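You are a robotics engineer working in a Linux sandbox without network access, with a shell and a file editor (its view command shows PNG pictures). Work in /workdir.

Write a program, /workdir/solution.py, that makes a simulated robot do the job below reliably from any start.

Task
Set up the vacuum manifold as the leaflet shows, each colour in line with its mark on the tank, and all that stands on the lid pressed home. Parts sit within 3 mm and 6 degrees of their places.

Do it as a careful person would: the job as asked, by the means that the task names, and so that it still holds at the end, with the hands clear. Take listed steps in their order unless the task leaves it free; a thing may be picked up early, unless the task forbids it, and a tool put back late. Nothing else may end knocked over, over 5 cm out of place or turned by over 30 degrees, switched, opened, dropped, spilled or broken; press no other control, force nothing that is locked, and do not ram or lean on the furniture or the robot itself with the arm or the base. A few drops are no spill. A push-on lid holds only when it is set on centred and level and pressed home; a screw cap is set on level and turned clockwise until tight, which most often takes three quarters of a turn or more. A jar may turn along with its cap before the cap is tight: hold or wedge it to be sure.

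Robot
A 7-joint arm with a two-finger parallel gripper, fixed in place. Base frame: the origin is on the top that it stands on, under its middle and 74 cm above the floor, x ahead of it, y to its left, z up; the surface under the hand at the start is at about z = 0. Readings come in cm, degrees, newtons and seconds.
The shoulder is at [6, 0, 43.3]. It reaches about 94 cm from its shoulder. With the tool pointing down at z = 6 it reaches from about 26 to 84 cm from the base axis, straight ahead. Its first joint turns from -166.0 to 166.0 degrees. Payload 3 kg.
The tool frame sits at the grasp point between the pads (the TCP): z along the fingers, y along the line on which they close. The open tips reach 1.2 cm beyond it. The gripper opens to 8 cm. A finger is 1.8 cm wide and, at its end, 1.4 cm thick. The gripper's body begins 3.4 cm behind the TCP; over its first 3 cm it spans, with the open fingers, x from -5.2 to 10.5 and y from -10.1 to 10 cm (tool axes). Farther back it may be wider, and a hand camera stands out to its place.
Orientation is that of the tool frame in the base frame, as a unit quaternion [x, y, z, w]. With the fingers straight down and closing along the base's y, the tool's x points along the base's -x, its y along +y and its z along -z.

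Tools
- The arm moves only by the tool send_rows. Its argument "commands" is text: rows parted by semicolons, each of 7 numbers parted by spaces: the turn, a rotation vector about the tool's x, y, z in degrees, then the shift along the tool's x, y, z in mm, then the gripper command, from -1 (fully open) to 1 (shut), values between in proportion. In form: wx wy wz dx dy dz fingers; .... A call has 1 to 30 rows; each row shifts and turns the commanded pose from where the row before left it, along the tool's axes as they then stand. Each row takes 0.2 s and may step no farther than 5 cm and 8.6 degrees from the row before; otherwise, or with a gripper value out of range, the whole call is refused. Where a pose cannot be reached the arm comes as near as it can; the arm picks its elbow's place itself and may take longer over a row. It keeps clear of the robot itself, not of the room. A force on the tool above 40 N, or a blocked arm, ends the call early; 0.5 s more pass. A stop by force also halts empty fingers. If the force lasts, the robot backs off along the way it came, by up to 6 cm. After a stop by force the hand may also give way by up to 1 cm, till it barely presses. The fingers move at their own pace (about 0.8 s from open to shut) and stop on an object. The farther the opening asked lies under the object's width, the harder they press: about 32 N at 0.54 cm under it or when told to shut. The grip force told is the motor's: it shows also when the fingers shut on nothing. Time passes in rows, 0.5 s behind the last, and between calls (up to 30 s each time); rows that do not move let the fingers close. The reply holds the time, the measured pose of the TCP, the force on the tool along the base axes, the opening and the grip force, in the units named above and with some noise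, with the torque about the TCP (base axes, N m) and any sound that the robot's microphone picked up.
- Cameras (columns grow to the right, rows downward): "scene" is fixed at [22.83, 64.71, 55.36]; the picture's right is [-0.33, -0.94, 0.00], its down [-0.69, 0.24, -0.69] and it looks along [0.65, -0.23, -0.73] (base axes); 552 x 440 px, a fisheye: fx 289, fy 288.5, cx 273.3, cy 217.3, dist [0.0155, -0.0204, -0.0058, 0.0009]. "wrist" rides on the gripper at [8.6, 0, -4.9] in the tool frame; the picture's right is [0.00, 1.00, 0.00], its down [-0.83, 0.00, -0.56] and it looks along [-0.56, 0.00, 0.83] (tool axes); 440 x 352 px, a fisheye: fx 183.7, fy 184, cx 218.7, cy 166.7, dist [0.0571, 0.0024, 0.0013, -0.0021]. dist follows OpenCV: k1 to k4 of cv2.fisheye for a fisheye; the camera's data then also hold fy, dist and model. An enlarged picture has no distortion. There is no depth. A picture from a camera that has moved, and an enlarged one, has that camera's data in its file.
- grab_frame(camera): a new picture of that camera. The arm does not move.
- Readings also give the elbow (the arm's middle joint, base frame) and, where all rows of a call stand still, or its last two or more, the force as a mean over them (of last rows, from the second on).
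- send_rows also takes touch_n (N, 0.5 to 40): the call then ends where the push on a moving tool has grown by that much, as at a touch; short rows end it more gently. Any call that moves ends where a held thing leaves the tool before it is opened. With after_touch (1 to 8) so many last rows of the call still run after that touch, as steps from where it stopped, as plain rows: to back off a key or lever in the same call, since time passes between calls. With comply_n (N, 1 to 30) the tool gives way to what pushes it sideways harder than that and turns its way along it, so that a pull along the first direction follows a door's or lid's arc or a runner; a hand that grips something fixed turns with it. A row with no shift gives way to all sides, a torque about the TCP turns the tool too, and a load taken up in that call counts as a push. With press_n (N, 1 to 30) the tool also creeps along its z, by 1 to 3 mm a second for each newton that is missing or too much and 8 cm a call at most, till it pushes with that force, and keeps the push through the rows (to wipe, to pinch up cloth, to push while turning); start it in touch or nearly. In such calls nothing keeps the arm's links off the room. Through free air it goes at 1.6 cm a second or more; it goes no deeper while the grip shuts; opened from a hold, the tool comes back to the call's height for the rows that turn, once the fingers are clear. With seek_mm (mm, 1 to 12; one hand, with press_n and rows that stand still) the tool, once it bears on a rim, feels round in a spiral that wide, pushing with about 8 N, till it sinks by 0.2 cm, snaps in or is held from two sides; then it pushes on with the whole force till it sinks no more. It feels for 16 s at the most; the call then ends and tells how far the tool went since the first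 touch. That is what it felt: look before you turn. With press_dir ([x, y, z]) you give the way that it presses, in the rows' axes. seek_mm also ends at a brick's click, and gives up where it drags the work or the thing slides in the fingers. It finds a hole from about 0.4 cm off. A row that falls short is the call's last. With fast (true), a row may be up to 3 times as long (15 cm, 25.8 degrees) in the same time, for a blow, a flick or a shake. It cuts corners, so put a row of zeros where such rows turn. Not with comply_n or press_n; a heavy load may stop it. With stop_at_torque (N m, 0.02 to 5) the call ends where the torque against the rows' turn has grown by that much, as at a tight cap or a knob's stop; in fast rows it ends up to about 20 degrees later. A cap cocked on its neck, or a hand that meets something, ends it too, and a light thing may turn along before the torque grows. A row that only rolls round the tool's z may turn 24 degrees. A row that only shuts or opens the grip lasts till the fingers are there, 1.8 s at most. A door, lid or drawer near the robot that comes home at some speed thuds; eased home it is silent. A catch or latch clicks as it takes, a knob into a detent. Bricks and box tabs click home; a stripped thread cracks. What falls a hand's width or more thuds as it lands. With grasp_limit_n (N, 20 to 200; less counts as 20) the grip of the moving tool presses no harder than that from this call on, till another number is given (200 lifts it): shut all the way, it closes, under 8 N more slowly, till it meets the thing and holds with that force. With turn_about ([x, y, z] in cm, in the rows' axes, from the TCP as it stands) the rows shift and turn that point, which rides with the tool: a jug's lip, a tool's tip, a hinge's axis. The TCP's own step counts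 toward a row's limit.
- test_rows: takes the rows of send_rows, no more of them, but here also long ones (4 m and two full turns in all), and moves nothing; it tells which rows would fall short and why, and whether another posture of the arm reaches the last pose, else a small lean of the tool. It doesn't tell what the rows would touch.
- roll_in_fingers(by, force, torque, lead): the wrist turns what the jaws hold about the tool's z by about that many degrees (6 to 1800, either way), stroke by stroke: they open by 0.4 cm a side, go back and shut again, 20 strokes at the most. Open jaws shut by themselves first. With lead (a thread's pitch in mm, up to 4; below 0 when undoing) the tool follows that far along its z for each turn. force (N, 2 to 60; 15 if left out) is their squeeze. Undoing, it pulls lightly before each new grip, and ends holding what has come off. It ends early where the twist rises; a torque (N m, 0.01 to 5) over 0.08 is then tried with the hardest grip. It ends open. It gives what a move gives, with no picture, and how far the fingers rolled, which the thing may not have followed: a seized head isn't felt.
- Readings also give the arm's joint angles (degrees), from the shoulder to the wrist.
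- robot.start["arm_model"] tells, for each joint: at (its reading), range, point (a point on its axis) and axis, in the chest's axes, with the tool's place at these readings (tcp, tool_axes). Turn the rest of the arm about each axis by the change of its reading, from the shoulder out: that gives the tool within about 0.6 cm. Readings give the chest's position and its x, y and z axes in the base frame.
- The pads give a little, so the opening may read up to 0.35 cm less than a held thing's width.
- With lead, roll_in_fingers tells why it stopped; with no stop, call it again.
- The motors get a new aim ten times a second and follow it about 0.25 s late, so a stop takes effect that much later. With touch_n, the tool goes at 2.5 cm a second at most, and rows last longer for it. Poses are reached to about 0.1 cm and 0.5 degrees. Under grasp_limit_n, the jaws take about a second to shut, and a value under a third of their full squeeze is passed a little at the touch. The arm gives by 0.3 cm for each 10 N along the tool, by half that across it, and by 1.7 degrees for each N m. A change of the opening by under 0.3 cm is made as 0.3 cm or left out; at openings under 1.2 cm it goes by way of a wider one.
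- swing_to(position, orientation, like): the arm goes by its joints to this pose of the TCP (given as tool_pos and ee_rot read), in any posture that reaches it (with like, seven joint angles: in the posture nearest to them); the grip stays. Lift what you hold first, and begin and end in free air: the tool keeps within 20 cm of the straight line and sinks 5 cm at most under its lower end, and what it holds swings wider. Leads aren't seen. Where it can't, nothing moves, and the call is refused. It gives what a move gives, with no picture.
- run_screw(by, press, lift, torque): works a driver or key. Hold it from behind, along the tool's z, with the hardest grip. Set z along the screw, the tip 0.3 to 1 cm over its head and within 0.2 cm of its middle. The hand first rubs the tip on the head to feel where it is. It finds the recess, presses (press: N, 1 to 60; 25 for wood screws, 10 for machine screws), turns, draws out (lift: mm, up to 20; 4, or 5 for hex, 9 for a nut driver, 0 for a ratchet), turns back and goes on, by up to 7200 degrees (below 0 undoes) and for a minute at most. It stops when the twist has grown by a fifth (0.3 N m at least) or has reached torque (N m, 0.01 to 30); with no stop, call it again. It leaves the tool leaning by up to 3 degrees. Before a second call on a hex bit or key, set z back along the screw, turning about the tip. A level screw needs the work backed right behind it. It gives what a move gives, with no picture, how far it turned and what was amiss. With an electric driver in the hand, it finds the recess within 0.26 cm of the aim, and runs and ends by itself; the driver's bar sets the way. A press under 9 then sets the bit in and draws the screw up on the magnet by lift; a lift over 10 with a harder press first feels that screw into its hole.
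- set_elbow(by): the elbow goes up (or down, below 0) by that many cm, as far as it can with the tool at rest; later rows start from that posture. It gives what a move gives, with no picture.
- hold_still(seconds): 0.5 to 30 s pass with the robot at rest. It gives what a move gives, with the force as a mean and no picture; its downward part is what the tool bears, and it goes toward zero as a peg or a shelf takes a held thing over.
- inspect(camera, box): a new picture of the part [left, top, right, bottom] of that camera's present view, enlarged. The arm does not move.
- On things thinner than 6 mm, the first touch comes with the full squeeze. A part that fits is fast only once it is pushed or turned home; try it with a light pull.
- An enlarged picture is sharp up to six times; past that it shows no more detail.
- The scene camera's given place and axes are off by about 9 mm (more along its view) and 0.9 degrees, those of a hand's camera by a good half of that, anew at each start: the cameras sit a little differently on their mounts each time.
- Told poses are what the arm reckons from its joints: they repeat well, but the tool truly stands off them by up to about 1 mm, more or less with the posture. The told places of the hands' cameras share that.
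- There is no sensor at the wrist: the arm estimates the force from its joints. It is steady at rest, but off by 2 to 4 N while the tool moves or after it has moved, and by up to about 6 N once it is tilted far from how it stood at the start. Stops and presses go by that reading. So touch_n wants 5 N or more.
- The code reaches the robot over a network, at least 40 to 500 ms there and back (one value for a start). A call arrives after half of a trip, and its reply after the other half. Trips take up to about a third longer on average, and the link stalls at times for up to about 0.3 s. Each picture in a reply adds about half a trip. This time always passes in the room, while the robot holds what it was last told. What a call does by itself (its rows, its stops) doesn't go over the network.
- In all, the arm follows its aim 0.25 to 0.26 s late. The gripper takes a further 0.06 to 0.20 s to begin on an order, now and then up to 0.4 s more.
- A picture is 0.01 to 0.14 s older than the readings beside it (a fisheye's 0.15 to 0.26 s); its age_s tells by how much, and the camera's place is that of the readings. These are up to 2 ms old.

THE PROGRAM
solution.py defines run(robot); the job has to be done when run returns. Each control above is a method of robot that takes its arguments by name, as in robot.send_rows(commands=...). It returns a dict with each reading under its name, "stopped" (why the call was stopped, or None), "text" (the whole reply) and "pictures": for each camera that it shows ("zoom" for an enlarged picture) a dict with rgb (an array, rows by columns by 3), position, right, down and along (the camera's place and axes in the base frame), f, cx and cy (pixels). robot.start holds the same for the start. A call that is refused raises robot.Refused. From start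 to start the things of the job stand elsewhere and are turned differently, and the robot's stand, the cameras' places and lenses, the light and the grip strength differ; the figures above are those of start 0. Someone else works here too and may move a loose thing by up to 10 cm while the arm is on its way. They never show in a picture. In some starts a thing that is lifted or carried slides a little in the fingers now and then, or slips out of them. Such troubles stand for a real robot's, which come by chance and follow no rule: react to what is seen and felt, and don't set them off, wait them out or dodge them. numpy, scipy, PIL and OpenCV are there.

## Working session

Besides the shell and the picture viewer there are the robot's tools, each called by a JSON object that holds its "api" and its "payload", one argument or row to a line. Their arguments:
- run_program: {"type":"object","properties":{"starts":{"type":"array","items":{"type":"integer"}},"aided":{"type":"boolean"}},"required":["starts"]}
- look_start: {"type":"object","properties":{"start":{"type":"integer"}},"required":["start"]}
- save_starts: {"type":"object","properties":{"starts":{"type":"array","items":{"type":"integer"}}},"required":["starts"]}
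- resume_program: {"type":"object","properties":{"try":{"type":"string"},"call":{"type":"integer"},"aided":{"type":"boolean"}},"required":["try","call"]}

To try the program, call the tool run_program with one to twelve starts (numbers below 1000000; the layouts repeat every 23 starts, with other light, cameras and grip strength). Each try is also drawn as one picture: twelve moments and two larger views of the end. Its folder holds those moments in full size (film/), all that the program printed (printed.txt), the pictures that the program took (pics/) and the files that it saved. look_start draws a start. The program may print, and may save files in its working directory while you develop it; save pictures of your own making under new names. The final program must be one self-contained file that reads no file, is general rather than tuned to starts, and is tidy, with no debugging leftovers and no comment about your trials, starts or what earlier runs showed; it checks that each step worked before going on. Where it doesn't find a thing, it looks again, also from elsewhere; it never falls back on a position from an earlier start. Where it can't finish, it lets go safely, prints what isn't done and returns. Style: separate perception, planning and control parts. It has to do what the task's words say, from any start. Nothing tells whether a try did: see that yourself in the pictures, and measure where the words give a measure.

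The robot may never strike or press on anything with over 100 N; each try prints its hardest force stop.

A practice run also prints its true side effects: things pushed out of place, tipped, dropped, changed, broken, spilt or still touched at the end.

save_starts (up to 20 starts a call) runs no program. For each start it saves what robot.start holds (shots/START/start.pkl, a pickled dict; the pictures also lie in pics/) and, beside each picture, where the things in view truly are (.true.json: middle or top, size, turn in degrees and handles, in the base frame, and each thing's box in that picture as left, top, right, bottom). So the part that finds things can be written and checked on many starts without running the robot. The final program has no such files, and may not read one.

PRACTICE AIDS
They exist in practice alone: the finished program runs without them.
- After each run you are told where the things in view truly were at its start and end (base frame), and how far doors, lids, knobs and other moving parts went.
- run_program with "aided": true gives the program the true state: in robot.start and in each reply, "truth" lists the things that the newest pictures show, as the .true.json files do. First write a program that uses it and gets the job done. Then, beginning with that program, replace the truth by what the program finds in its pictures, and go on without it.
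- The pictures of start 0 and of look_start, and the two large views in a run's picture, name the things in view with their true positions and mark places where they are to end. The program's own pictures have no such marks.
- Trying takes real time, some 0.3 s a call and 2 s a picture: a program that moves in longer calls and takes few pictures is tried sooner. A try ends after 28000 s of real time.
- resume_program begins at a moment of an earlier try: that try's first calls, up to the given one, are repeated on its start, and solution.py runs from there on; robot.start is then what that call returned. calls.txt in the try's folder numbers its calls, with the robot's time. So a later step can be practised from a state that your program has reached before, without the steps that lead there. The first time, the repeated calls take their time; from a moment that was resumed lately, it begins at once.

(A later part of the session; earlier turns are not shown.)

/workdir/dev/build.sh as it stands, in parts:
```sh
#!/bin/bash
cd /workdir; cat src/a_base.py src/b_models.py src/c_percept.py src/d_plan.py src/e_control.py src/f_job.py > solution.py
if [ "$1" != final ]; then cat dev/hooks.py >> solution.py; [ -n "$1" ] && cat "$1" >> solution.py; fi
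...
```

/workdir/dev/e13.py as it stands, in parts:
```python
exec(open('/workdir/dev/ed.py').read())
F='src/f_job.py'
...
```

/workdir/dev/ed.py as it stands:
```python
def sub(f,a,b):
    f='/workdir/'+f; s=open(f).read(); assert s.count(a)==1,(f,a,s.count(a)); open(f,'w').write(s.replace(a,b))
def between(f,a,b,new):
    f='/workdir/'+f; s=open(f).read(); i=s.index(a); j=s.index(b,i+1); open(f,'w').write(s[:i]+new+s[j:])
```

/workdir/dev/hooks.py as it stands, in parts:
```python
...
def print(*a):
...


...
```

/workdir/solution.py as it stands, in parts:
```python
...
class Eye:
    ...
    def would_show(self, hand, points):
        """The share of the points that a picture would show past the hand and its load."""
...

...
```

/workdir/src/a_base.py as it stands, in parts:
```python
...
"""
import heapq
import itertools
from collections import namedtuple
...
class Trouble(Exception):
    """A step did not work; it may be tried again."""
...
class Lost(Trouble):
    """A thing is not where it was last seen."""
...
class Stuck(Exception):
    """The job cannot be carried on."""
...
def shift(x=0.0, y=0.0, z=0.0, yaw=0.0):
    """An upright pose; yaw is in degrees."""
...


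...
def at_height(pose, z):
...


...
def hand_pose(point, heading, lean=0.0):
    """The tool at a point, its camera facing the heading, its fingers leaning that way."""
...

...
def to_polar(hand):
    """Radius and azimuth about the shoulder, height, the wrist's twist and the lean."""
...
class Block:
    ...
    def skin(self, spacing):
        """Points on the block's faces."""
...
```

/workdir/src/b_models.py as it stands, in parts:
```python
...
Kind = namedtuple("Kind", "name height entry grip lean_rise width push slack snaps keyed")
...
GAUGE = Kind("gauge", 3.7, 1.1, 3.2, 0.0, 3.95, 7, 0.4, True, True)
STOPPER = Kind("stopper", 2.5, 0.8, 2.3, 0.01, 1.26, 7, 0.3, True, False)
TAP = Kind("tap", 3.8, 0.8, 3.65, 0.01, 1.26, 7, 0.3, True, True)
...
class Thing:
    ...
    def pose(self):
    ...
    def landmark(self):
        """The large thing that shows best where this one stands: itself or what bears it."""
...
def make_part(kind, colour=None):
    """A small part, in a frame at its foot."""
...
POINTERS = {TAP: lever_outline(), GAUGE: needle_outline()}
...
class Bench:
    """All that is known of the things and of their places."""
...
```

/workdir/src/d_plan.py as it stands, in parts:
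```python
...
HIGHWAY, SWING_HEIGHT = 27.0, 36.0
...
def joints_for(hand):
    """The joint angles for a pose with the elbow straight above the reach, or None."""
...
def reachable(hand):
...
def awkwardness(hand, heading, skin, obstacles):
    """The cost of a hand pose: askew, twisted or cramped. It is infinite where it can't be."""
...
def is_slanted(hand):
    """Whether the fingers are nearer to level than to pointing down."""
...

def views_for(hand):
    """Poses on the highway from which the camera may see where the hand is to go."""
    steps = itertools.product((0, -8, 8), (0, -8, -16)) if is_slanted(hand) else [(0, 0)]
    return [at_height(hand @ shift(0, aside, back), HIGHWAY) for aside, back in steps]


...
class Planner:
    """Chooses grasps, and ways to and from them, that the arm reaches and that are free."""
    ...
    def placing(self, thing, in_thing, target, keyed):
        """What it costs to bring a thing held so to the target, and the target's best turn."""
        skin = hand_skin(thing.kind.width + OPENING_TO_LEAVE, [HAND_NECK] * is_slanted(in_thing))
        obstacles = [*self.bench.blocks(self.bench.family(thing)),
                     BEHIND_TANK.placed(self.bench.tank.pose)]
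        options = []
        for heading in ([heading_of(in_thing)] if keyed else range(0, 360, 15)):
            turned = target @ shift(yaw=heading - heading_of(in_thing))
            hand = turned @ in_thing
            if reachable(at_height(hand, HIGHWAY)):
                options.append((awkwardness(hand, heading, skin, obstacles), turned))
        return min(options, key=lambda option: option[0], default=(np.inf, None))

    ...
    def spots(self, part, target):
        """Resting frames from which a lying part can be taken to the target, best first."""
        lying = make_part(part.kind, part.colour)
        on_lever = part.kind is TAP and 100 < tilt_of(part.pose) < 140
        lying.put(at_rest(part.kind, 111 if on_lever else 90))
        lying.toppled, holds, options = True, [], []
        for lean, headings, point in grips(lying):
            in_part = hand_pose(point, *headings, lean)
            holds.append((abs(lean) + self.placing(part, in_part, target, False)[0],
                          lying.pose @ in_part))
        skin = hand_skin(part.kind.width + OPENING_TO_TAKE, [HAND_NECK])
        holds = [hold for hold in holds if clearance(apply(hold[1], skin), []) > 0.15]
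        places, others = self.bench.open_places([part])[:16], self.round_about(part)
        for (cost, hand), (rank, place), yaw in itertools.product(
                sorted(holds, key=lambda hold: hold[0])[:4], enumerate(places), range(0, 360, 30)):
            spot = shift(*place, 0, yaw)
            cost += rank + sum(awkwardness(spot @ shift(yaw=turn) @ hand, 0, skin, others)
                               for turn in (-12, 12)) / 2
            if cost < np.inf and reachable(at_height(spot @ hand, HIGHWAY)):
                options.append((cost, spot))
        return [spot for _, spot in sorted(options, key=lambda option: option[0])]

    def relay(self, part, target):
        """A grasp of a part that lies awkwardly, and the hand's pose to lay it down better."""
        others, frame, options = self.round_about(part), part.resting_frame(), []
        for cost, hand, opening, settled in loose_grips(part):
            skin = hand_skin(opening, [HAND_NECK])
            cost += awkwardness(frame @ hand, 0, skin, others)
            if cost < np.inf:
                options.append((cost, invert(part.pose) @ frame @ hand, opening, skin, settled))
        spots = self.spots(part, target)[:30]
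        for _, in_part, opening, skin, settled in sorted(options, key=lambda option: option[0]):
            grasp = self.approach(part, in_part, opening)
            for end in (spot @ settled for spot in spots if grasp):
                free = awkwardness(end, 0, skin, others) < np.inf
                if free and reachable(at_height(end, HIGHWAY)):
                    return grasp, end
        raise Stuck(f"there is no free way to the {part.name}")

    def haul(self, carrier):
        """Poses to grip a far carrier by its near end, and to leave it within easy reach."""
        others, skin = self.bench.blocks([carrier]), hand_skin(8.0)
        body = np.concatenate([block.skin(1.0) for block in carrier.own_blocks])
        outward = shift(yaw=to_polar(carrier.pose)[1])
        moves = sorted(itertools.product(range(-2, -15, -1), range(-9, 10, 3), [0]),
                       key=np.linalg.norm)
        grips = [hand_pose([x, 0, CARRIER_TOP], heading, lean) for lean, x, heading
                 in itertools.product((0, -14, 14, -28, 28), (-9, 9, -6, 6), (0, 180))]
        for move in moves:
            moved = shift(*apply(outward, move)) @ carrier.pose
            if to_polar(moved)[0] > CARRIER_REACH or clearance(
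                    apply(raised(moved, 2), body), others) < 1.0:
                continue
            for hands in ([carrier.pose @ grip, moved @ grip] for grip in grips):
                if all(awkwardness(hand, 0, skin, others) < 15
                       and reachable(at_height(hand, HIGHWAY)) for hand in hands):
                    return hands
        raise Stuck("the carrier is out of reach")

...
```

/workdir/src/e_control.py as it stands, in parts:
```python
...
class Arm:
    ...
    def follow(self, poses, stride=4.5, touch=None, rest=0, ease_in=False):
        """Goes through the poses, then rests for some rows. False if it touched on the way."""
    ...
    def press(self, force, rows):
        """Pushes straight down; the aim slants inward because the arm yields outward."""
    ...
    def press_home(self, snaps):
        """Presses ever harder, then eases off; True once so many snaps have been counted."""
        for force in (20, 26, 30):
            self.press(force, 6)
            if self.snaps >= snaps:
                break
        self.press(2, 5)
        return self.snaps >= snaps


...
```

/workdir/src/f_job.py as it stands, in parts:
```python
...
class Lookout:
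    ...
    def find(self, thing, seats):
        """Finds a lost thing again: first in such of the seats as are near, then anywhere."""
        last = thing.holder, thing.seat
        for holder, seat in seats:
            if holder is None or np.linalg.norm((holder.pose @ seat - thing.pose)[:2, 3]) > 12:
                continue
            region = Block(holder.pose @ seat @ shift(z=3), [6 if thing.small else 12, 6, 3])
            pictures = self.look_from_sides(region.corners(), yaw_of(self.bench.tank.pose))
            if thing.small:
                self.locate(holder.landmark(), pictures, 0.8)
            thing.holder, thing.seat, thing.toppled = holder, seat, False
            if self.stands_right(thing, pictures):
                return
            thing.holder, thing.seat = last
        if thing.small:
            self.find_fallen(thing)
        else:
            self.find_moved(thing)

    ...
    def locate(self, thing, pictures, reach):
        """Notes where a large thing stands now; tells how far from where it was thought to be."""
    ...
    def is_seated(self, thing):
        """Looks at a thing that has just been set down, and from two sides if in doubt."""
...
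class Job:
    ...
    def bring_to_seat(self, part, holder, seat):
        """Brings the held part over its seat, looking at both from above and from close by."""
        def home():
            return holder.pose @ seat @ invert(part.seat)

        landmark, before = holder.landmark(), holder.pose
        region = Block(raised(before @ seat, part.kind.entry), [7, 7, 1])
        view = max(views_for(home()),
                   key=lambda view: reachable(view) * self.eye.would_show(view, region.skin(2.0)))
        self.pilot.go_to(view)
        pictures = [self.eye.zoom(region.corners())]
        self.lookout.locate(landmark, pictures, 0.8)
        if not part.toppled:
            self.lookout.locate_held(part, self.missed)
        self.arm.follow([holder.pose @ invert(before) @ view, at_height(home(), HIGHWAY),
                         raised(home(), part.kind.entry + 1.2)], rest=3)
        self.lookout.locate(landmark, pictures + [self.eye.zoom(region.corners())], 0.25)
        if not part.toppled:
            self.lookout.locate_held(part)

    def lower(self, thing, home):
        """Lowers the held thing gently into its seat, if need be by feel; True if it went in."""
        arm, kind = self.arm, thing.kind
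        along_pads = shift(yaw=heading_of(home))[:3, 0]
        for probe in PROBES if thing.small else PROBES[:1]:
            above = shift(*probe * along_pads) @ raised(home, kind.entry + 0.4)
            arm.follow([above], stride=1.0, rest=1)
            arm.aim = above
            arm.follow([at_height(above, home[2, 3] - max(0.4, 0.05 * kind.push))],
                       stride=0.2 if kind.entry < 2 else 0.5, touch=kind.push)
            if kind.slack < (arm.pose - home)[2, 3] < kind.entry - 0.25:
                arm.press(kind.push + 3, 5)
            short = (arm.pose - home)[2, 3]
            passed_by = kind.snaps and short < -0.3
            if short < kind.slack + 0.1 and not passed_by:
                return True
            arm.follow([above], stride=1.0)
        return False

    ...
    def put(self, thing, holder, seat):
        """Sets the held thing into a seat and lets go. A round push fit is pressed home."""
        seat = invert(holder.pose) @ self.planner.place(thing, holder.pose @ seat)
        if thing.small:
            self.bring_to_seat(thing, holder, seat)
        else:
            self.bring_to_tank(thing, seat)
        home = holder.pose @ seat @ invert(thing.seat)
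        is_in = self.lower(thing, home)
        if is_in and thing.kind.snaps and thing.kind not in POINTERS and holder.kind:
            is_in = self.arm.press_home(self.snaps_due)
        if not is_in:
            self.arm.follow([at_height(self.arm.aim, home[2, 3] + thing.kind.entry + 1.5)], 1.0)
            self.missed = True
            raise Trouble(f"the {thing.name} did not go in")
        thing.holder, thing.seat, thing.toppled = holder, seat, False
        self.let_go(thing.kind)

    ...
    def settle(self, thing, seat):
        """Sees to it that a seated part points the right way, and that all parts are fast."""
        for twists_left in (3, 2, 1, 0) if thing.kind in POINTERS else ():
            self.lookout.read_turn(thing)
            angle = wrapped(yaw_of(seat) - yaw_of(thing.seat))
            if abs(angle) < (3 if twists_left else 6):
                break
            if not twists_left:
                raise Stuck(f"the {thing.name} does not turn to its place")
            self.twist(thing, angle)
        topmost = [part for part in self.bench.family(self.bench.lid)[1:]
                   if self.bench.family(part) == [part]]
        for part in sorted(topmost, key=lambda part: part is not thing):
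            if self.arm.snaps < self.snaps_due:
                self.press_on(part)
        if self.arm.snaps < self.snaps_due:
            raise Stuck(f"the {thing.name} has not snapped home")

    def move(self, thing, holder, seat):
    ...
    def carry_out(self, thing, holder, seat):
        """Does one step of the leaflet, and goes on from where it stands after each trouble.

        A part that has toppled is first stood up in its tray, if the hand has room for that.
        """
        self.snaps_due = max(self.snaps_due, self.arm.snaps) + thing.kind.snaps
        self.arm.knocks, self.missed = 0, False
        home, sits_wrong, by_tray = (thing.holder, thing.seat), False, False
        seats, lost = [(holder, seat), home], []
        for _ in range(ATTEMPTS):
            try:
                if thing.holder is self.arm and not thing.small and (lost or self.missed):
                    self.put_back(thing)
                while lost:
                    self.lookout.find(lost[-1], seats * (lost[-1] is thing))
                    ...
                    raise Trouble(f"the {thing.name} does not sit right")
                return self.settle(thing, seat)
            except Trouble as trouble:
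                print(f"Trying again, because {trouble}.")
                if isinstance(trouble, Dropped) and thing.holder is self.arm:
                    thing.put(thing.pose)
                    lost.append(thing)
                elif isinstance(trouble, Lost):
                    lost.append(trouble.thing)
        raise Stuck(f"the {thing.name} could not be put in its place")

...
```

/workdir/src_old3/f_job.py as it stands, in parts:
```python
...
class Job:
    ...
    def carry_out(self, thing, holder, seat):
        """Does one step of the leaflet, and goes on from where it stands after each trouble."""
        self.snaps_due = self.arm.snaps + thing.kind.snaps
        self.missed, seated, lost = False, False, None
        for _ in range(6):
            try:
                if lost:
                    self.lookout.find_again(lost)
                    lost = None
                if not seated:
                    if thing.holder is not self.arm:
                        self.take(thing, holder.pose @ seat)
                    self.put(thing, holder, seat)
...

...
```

{"api": "run_program", "payload": {
  "starts": [15,19],
  "aided": true
}}

```text
start 15: the program ran to its end; ended at 68 s after 33 calls; force stops 0; side effects: none; picture: runs/043_start15/film.png
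truly, at the start (base frame, cm): manifold tank middle [19.0, 52.5, 4.3], turned -97.0 degrees; vial carrier middle [18.4, 81.1, 3.2], turned -65.0 degrees; manifold lid middle [20.3, 21.3, 1.9], turned -68.0 degrees; red vial middle [3.5, 64.0, 3.3], turned -63.0 degrees; yellow vial middle [-1.0, 72.9, 3.3], turned -63.0 degrees; green vial middle [5.8, 59.6, 3.3], turned -63.0 degrees; blue vial middle [1.2, 68.5, 3.3], turned -63.0 degrees; red tap middle [-3.9, 65.8, 2.9], turned -63.0 degrees; red cartridge middle [7.0, 32.1, 4.3], turned -74.0 degrees; yellow tap middle [0.6, 56.9, 2.9], turned -63.0 degrees; yellow cartridge middle [4.3, 41.7, 4.3], turned -74.0 degrees; green tap middle [-6.2, 70.3, 2.9], turned -63.0 degrees; green cartridge middle [5.6, 36.9, 4.3], turned -74.0 degrees; blue tap middle [-1.6, 61.4, 2.9], turned -63.0 degrees; blue cartridge middle [2.9, 46.6, 4.3], turned -74.0 degrees; black stopper middle [-2.4, 45.1, 2.3], turned -74.0 degrees
truly, at the end (base frame, cm): manifold tank middle [19.0, 52.5, 4.3], turned -97.0 degrees; vial carrier middle [18.4, 81.1, 3.2], turned -65.0 degrees; manifold lid middle [20.3, 21.3, 1.9], turned -68.0 degrees; red vial middle [3.5, 64.0, 3.3], turned -63.0 degrees; yellow vial middle [-1.0, 72.9, 3.3], turned -63.0 degrees; green vial middle [5.8, 59.6, 3.3], turned -63.0 degrees; blue vial middle [1.2, 68.5, 3.3], turned -63.0 degrees; red tap middle [-3.9, 65.8, 2.9], turned -63.0 degrees; red cartridge middle [7.0, 32.1, 4.3], turned -74.0 degrees; yellow tap middle [0.6, 56.9, 2.9], turned -63.0 degrees; yellow cartridge middle [4.3, 41.7, 4.3], turned -74.0 degrees; green tap middle [-6.2, 70.3, 2.9], turned -63.0 degrees; green cartridge middle [5.6, 36.9, 4.3], turned -74.0 degrees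; blue tap middle [-1.6, 61.4, 2.9], turned -63.0 degrees; blue cartridge middle [2.9, 46.6, 4.3], turned -74.0 degrees; black stopper middle [-2.4, 45.1, 2.3], turned -74.0 degrees
75 home [48.4 75.2 13.3 51.9 75. ] [  95.1   36.1   -0.   135.9 -105.9   72.7 -188. ] view [33.4 87.7 27.  64.4 75. ] [ 120.4    0.6   -0.   162.6  -78.6   77.7 -198. ] None from [99.6, 30.6, 7.7, 98.3, -13.9, 86.5, -11.5]
   no joints [33.4 87.7 36.  64.4 75. ]
   ok [40.  87.7 40.  64.4 37.5] [ 99.9 -26.7  -0.  155.  -47.3  52.9 106. ] [94.2, -26.8, 5.3, 155.1, -45.6, 51.4, 105.3]
   no joints [33.4 87.7 36.  64.4 75. ]
   refused [33.4 87.7 27.  64.4 75. ] [ 120.4    0.6   -0.   162.6  -78.6   77.7 -198. ] it found no way there; nothing moved
the arm fell short of its aim [39.4, -61.3, 96.6, 169.9, -16.7, 27.4, 119.2]
   ok [50.  76.2 40.   0.   0. ] [ 76.2  -6.1   0.  130.5  -0.   55.6   0. ] [75.6, -6.1, 0.6, 130.6, 0.0, 55.5, -0.1]
-75 home [ 48.4  75.2  13.3 -83.1 -75. ] [ 96.   46.6  -0.  111.  -58.9  86.1 -20. ] view [ 52.5  92.2  27.  -66.1 -75. ] [110.5  39.7  -0.   97.8 -47.8 104.3 -32. ] [111.1  30.8  -0.   98.9 -49.3 109.9 -38. ] from [96.0, 31.4, 11.9, 97.5, -15.4, 87.6, -10.2]
   ok [ 52.5  92.2  36.  -66.1 -75. ] [111.1  30.8  -0.   98.9 -49.3 109.9 -38. ] [108.8, 30.9, 2.6, 98.5, -49.7, 110.6, -36.7]
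   at [98.2, 38.1, -2.0, 115.3, -57.8, 87.9, -23.5]
   ok [50.  76.2 40.   0.   0. ] [ 76.2  -6.1   0.  130.5  -0.   55.6   0. ] [83.6, -6.1, -7.3, 130.4, -0.7, 55.7, 0.5]

start 19: the program ran to its end; ended at 85 s after 36 calls; force stops 0; side effects: none; picture: runs/043_start19/film.png
truly, at the start (base frame, cm): manifold tank middle [41.2, -32.3, 4.3], turned 134.0 degrees; vial carrier middle [66.4, -50.7, 3.2], turned 132.0 degrees; manifold lid middle [22.3, -9.7, 1.9], turned 135.0 degrees; red vial middle [67.7, -36.5, 3.3], turned 154.0 degrees; yellow vial middle [76.7, -40.9, 3.3], turned 154.0 degrees; green vial middle [63.2, -34.3, 3.3], turned 154.0 degrees; blue vial middle [72.2, -38.7, 3.3], turned 154.0 degrees; red tap middle [74.7, -33.5, 2.9], turned 154.0 degrees; red cartridge middle [31.4, -4.6, 4.3], turned 133.0 degrees; yellow tap middle [65.8, -29.1, 2.9], turned 154.0 degrees; yellow cartridge middle [38.2, -11.8, 4.3], turned 133.0 degrees; green cartridge middle [34.8, -8.2, 4.3], turned 133.0 degrees; blue tap middle [70.3, -31.3, 2.9], turned 154.0 degrees; blue cartridge middle [41.7, -15.5, 4.3], turned 133.0 degrees; black stopper middle [45.7, -11.7, 2.3], turned 133.0 degrees; black stopper middle [42.2, -8.1, 2.3], turned 133.0 degrees
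truly, at the end (base frame, cm): manifold tank middle [41.2, -32.3, 4.3], turned 134.0 degrees; vial carrier middle [66.4, -50.7, 3.2], turned 132.0 degrees; manifold lid middle [22.3, -9.7, 1.9], turned 135.0 degrees; red vial middle [67.7, -36.5, 3.3], turned 154.0 degrees; yellow vial middle [76.7, -40.9, 3.3], turned 154.0 degrees; green vial middle [63.2, -34.3, 3.3], turned 154.0 degrees; blue vial middle [72.2, -38.7, 3.3], turned 154.0 degrees; red tap middle [74.7, -33.5, 2.9], turned 154.0 degrees; red cartridge middle [31.4, -4.6, 4.3], turned 133.0 degrees; yellow tap middle [65.8, -29.1, 2.9], turned 154.0 degrees; yellow cartridge middle [38.2, -11.8, 4.3], turned 133.0 degrees; green tap middle [79.2, -35.7, 2.9], turned 154.0 degrees; green cartridge middle [34.8, -8.2, 4.3], turned 133.0 degrees; blue tap middle [70.3, -31.3, 2.9], turned 154.0 degrees; blue cartridge middle [41.7, -15.5, 4.3], turned 133.0 degrees; black stopper middle [45.7, -11.7, 2.3], turned 133.0 degrees
75 home [ 42.1 -42.   13.3  49.   75. ] [ -18.5   32.8    0.   146.2 -107.    74.7 -182. ] view [ 26.7 -28.2  27.   62.9  75. ] [  13.6   -6.7    0.   172.   -72.    79.1 -195. ] None from [-20.7, 4.3, -2.1, 143.5, -79.0, 24.9, -63.3]
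   no joints [ 26.7 -28.2  36.   62.9  75. ]
   ok [ 40.  -28.2  40.   62.9  37.5] [-16.4 -27.2   0.  155.6 -47.9  51.8 105. ] [-18.4, -27.0, 1.9, 155.4, -47.5, 51.5, 105.1]
   no joints [ 26.7 -28.2  36.   62.9  75. ]
   ok [ 26.7 -28.2  27.   62.9  75. ] [  13.6   -6.7    0.   172.   -72.    79.1 -195. ] [9.2, -6.7, 4.5, 171.9, -72.0, 78.7, -194.6]
   at [-4.1, 21.4, -14.2, 151.5, -104.0, 68.3, -186.2]
the arm fell short of its aim [89.4, 31.9, -111.5, 160.2, -89.4, 39.3, -208.8]
   ok [ 50.  -42.6  40.    0.    0. ] [-42.6  -6.1   0.  130.5   0.   55.6   0. ] [-40.8, -6.2, -1.8, 130.6, -0.1, 55.4, 0.3]
-75 home [ 42.1 -42.   13.3 -71.  -75. ] [-20.9  44.4   0.  115.6 -47.6  88.2 -16. ] view [ 49.3 -24.8  27.  -53.8 -75. ] [ -8.3  40.3   0.   96.1 -38.7 110.  -27. ] [ -7.7  31.6   0.   96.6 -40.4 116.6 -32. ] from [-27.2, 4.4, 4.4, 143.4, -79.3, 25.4, -63.1]
   ok [ 49.3 -24.8  36.  -53.8 -75. ] [ -7.7  31.6   0.   96.6 -40.4 116.6 -32. ] [-6.9, 31.5, -0.9, 96.7, -39.9, 116.3, -32.1]
   at [-14.6, 35.9, -6.1, 119.9, -45.2, 89.5, -20.1]
   ok [ 50.  -42.6  40.    0.    0. ] [-42.6  -6.1   0.  130.5   0.   55.6   0. ] [-41.4, -6.1, -1.3, 130.5, 0.1, 55.5, 0.1]
```

```bash
cd /workdir; python3 - <<'EOF'
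exec(open('/workdir/dev/ed.py').read())
sub('src/b_models.py','STOPPER = Kind("stopper", 2.5, 0.8, 2.3,','STOPPER = Kind("stopper", 2.5, 0.8, 2.5,')
sub('src/a_base.py','import heapq\n','import contextlib\nimport heapq\n')
sub('src/f_job.py','''            if thing.small:
                self.locate(holder.landmark(), pictures, 0.8)
''','''            if thing.small:
                with contextlib.suppress(Lost):
                    self.locate(holder.landmark(), pictures, 0.8)
''')
sub('src/f_job.py','''            passed_by = kind.snaps and short < -0.3
            if short < kind.slack + 0.1 and not passed_by:
                return True
''','''            passed_by = kind.snaps and short < -0.3
            snapped = kind.snaps and arm.snaps >= self.snaps_due
            if snapped or short < kind.slack + 0.1 and not passed_by:
                return True
''')
sub('src/f_job.py','''        is_in = self.lower(thing, home)
        if is_in and thing.kind.snaps and thing.kind not in POINTERS and holder.kind:
            is_in = self.arm.press_home(self.snaps_due)
        if not is_in:
            self.arm.follow([at_height(self.arm.aim, home[2, 3] + thing.kind.entry + 1.5)], 1.0)
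            self.missed = True
            raise Trouble(f"the {thing.name} did not go in")
''','''        if not self.lower(thing, home):
            self.arm.follow([at_height(self.arm.aim, home[2, 3] + thing.kind.entry + 1.5)], 1.0)
            self.missed = True
            raise Trouble(f"the {thing.name} did not go in")
        if thing.kind.snaps and thing.kind not in POINTERS and holder.kind:
            self.arm.press_home(self.snaps_due)
''')
sub('src/f_job.py','''        if self.arm.snaps < self.snaps_due:
            raise Stuck(f"the {thing.name} has not snapped home")
''','''        if self.arm.snaps < self.snaps_due:
            if not self.lookout.is_seated(thing):
                raise Lost(thing)
            print(f"The {thing.name} is pressed into its seat, but was not heard to snap.")
''')
sub('src/f_job.py','''        self.snaps_due = max(self.snaps_due, self.arm.snaps) + thing.kind.snaps
''','''        self.snaps_due = self.arm.snaps + thing.kind.snaps
''')
sub('src/f_job.py','''                    lost.append(trouble.thing)
''','''                    lost += [thing] * (trouble.thing is thing.holder) + [trouble.thing]
''')
sub('src/e_control.py','''        """Presses ever harder, then eases off; True once so many snaps have been counted."""''','''        """Presses ever harder until so many snaps have been counted, then eases off."""''')
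sub('src/e_control.py','''        self.press(2, 5)
        return self.snaps >= snaps
''','''        self.press(2, 5)
''')
sub('src/d_plan.py','''def views_for(hand):
''','''def has_way_in(hand):
    """Whether the arm reaches the high poses by way of which the hand comes to a pose."""
    heights = (HIGHWAY, SWING_HEIGHT) if is_slanted(hand) else (HIGHWAY,)
    return all(reachable(at_height(hand, z)) for z in heights)


def views_for(hand):
''')
sub('src/d_plan.py','''    return [at_height(hand @ shift(0, aside, back), HIGHWAY) for aside, back in steps]
''','''    views = [at_height(hand @ shift(0, aside, back), HIGHWAY) for aside, back in steps]
    return views[:1] + [view for view in views[1:] if has_way_in(view)]
''')
sub('src/d_plan.py','''            if reachable(at_height(hand, HIGHWAY)):
                options''','''            if has_way_in(hand):
                options''')
sub('src/d_plan.py','''if cost < np.inf and reachable(at_height(spot @ hand, HIGHWAY)):''','''if cost < np.inf and has_way_in(spot @ hand):''')
sub('src/d_plan.py','''                free = awkwardness(end, 0, skin, others) < np.inf
                if free and reachable(at_height(end, HIGHWAY)):
''','''                if awkwardness(end, 0, skin, others) < np.inf and has_way_in(end):
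''')
sub('src/d_plan.py','''                if all(awkwardness(hand, 0, skin, others) < 15
                       and reachable(at_height(hand, HIGHWAY)) for hand in hands):
''','''                if all(awkwardness(hand, 0, skin, others) < 15 and has_way_in(hand)
                       for hand in hands):
''')
sub('src/f_job.py','''        view = max(views_for(home()),
                   key=lambda view: reachable(view) * self.eye.would_show(view, region.skin(2.0)))
''','''        view = max(views_for(home()), key=lambda view: self.eye.would_show(view, region.skin(2.0)))
''')
EOF
dev/build.sh final; awk 'length>100' solution.py; export OMP_NUM_THREADS=1; cat > dev/t_sl.py <<'EOF'
exec(open('/workdir/solution.py').read())
np.set_printoptions(precision=1, suppress=True, linewidth=200)
for tank in (shift(19.04,53.62,0,-96.7), shift(42.11,-33.15,0,133.9), shift(54,-7,0,178), shift(50,26,0,-140), shift(24,-50,0,120)):
    b=Bench(); b.tank.put(tank); b.lid.put(tank@shift(z=8),b.tank); p=Planner(b)
    for x in (-6.8,6.8):
      for lean in (70,80,90):
        tap=make_part(TAP,'blue'); c,t=p.placing(tap,hand_pose([0,0,3.4],0,lean),b.lid.pose@shift(x,0,1.9),False)
        if c<np.inf:
            h=t@hand_pose([0,0,3.4],0,lean); print(x,lean,round(c,1),to_polar(h),joints_for(h),joints_for(at_height(h,36)),len(views_for(h)))
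        else: print(x,lean,None)
EOF
python3 dev/t_sl.py; grep -B3 -A1 "passed its limit" runs/0[23]*/log.txt | grep -v "EVENT stopped\|TRUE\|fit " | cut -c1-260 | grep -A2 "GRASP lid" | head -30; grep -h "passed its l" runs/0[23]*/events.txt | cut -c1-170 | head -30
```

```text
2035 solution.py
-6.8 70 None
-6.8 80 None
-6.8 90 None
6.8 70 None
6.8 80 None
6.8 90 None
-6.8 70 None
-6.8 80 None
-6.8 90 None
6.8 70 None
6.8 80 None
6.8 90 None
-6.8 70 None
-6.8 80 None
-6.8 90 None
6.8 70 None
6.8 80 None
6.8 90 None
-6.8 70 None
-6.8 80 None
-6.8 90 None
6.8 70 None
6.8 80 None
6.8 90 None
-6.8 70 None
-6.8 80 None
-6.8 90 None
6.8 70 12.5 [ 46.5 -71.7  13.3 -41.7  70. ] [ -88.9   31.2    0.   143.2  119.6   67.2 -176. ] [ -85.5  -11.3    0.   155.1  107.    53.8 -144. ] 6
6.8 80 None
6.8 90 None
runs/024_start45/log.txt-[122 192] GRASP lid [  22.26  -66.77    3.38 -204.76    8.  ] ways 17 23
runs/024_start45/log.txt:[129 210]       ~  ['stopped in row 2: the force on the tool passed its limit at 40 N (the readings are from after the stop)'] [14.74, -20.42, 3.35] F [0.3, -1.1, 0.3] op 2.47
runs/024_start45/log.txt:[129 210] PRINT Trying again, because the arm was stopped in row 2: the force on the tool passed its limit at 40 N (the readings are from after the stop).
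runs/024_start45/log.txt-[136 241] GRASP lid [  22.23  -66.83    3.32 -204.81    8.  ] ways 17 23
--
runs/029_start49/log.txt-[132 205] GRASP lid [ 20.64 -32.78   3.5  -46.37 -20.  ] ways 17 21
runs/029_start49/log.txt:[137 219]       ~  ['stopped in row 1: the force on the tool passed its limit at 40 N (the readings are from after the stop)'] [23.36, -11.16, 3.4] F [2.6, 1.0, 0.8] op 2.46
runs/029_start49/log.txt-[140 228] SWING [7.5, -3.4, -34.7, 147.5, -25.0, 49.6, -38.1] [-25.4, -2.8, -1.8, 147.7, -22.8, 48.7, -39.8] [ 0.05  0.01 -0.04] None
--
runs/032_start1/log.txt-[39 68] GRASP lid [ 24.26 -83.65   3.42 -42.94 -12.  ] ways 16 18
runs/032_start1/log.txt:[45 84]       ~  ['stopped in row 2: the force on the tool passed its limit at 40 N (the readings are from after the stop)'] [8.64, -24.11, 3.38] F [2.2, 2.1, -0.9] op 2.47
runs/032_start1/log.txt:[45 84] PRINT Trying again, because the arm was stopped in row 2: the force on the tool passed its limit at 40 N (the readings are from after the stop).
runs/032_start1/log.txt-[52 116] GRASP lid [ 24.25 -83.62   3.38 -42.89 -12.  ] ways 16 17
runs/032_start1/log.txt:[57 129]       ~  ['stopped in row 1: the force on the tool passed its limit at 40 N (the readings are from after the stop)'] [8.63, -24.1, 3.39] F [0.3, 0.3, -1.5] op 2.45
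runs/032_start1/log.txt-[60 137] SWING [-65.7, -4.9, -15.6, 149.8, -14.9, 44.1, -36.3] [-74.2, -4.9, -7.0, 150.0, -13.9, 43.9, -37.0] [0.03 0.05 0.02] None
--
runs/035_start9/log.txt-[133 260] GRASP lid [  20.73  -32.7     3.42 -201.88   12.  ] ways 17 22
runs/035_start9/log.txt-[134 266] SWING [-54.8, -1.1, 26.0, 121.7, 0.5, 79.5, -0.6] [-54.8, -1.1, 26.0, 121.7, 0.5, 79.4, -0.6] [0. 0. 0.] None
runs/035_start9/log.txt:[140 282]       ~  ['stopped in row 1: the force on the tool passed its limit at 40 N (the readings are from after the stop)'] [23.48, -11.29, 3.33] F [0.3, 0.0, -0.2] op 2.48
--
runs/036_start6/log.txt-[138 272] GRASP lid [ 27.67 -70.04   3.3  -70.99   0.  ] ways 16 16
runs/036_start6/log.txt:[143 288]       ~  ['stopped in row 1: the force on the tool passed its limit at 40 N (the readings are from after the stop)'] [15.37, -26.22, 3.26] F [0.2, -3.5, 10.9] op 2.47
runs/036_start6/log.txt:[143 288] PRINT Trying again, because the arm was stopped in row 1: the force on the tool passed its limit at 40 N (the readings are from after the stop).
--
runs/036_start6/log.txt-[151 317] GRASP lid [ 27.77 -70.17   3.24 -71.11  -0.  ] ways 16 16
runs/036_start6/log.txt-[153 322] SWING [-91.7, -23.4, 25.9, 168.7, 18.5, 34.1, -83.8] [-71.6, -21.6, 1.7, 169.2, 1.5, 32.7, -72.1] [ 0.   -0.05  0.  ] None
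runs/036_start6/log.txt:[157 331]       ~  ['stopped in row 1: the force on the tool passed its limit at 40 N (the readings are from after the stop)'] [15.5, -26.13, 3.26] F [-6.6, 0.5, 27.4] op 2.47
129 stopped in row 2: the force on the tool passed its limit at 40 N (the  [-36.1, 46.4, -33.4, 163.0, -53.4, -26.4, -151.3]
129 Trying again, because the arm was stopped in row 2: the force on the tool passed its limit at 40 N (the readings are from after the stop).
137 stopped in row 1: the force on the tool passed its limit at 40 N (the  [-2.5, 39.3, -27.4, 162.4, -55.4, -5.1, 14.7]
315 stopped in row 3: the force on the tool passed its limit at 40 N (the  [28.9, 29.6, 1.7, 125.1, -2.1, 25.3, -0.1]
271 stopped in row 4: the force on the tool passed its limit at 40 N (the  [-13.0, 29.3, 4.8, 125.8, -5.9, 25.0, -1.3]
45 stopped in row 2: the force on the tool passed its limit at 40 N (the  [-58.1, 39.6, -26.2, 161.7, -45.3, -12.4, 4.7]
45 Trying again, because the arm was stopped in row 2: the force on the tool passed its limit at 40 N (the readings are from after the stop).
57 stopped in row 1: the force on the tool passed its limit at 40 N (the  [-57.7, 40.1, -27.3, 161.1, -49.5, -12.7, 8.6]
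140 stopped in row 1: the force on the tool passed its limit at 40 N (the  [-11.9, 40.4, -23.8, 165.7, -42.3, -16.3, -161.1]
140 Trying again, because the arm was stopped in row 1: the force on the tool passed its limit at 40 N (the readings are from after the stop).
143 stopped in row 1: the force on the tool passed its limit at 40 N (the  [-81.5, 40.6, 14.8, 162.5, 24.1, -24.1, -93.5]
143 Trying again, because the arm was stopped in row 1: the force on the tool passed its limit at 40 N (the readings are from after the stop).
157 stopped in row 1: the force on the tool passed its limit at 40 N (the  [-58.3, 40.7, -15.7, 162.3, -25.8, -24.0, -47.0]
158 stopped in row 1: the force on the tool passed its limit at 40 N (the  [-58.3, 40.7, -15.7, 162.4, -25.9, -23.9, -47.0]
158 Trying again, because the arm was stopped in row 1: the force on the tool passed its limit at 40 N (the readings are from after the stop).
```

```bash
cd /workdir; ls; wc -l src/*.py solution.py; cat dev/build.sh
```

```text
dev
pics
runs
shots
solution.py
src
src_old
src_old2
src_old3
src_old4
src_old5
src_old6
src_old7
src_old8
src_old9
start0
v
   170 src/a_base.py
   388 src/b_models.py
   316 src/c_percept.py
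   393 src/d_plan.py
   153 src/e_control.py
   615 src/f_job.py
  2035 solution.py
  4070 total
#!/bin/bash
cd /workdir; cat src/a_base.py src/b_models.py src/c_percept.py src/d_plan.py src/e_control.py src/f_job.py > solution.py
if [ "$1" != final ]; then cat dev/hooks.py >> solution.py; [ -n "$1" ] && cat "$1" >> solution.py; fi
python3 -m pyflakes solution.py 2>/dev/null; python3 -c "import ast;ast.parse(open('solution.py').read())"; wc -l solution.py
```

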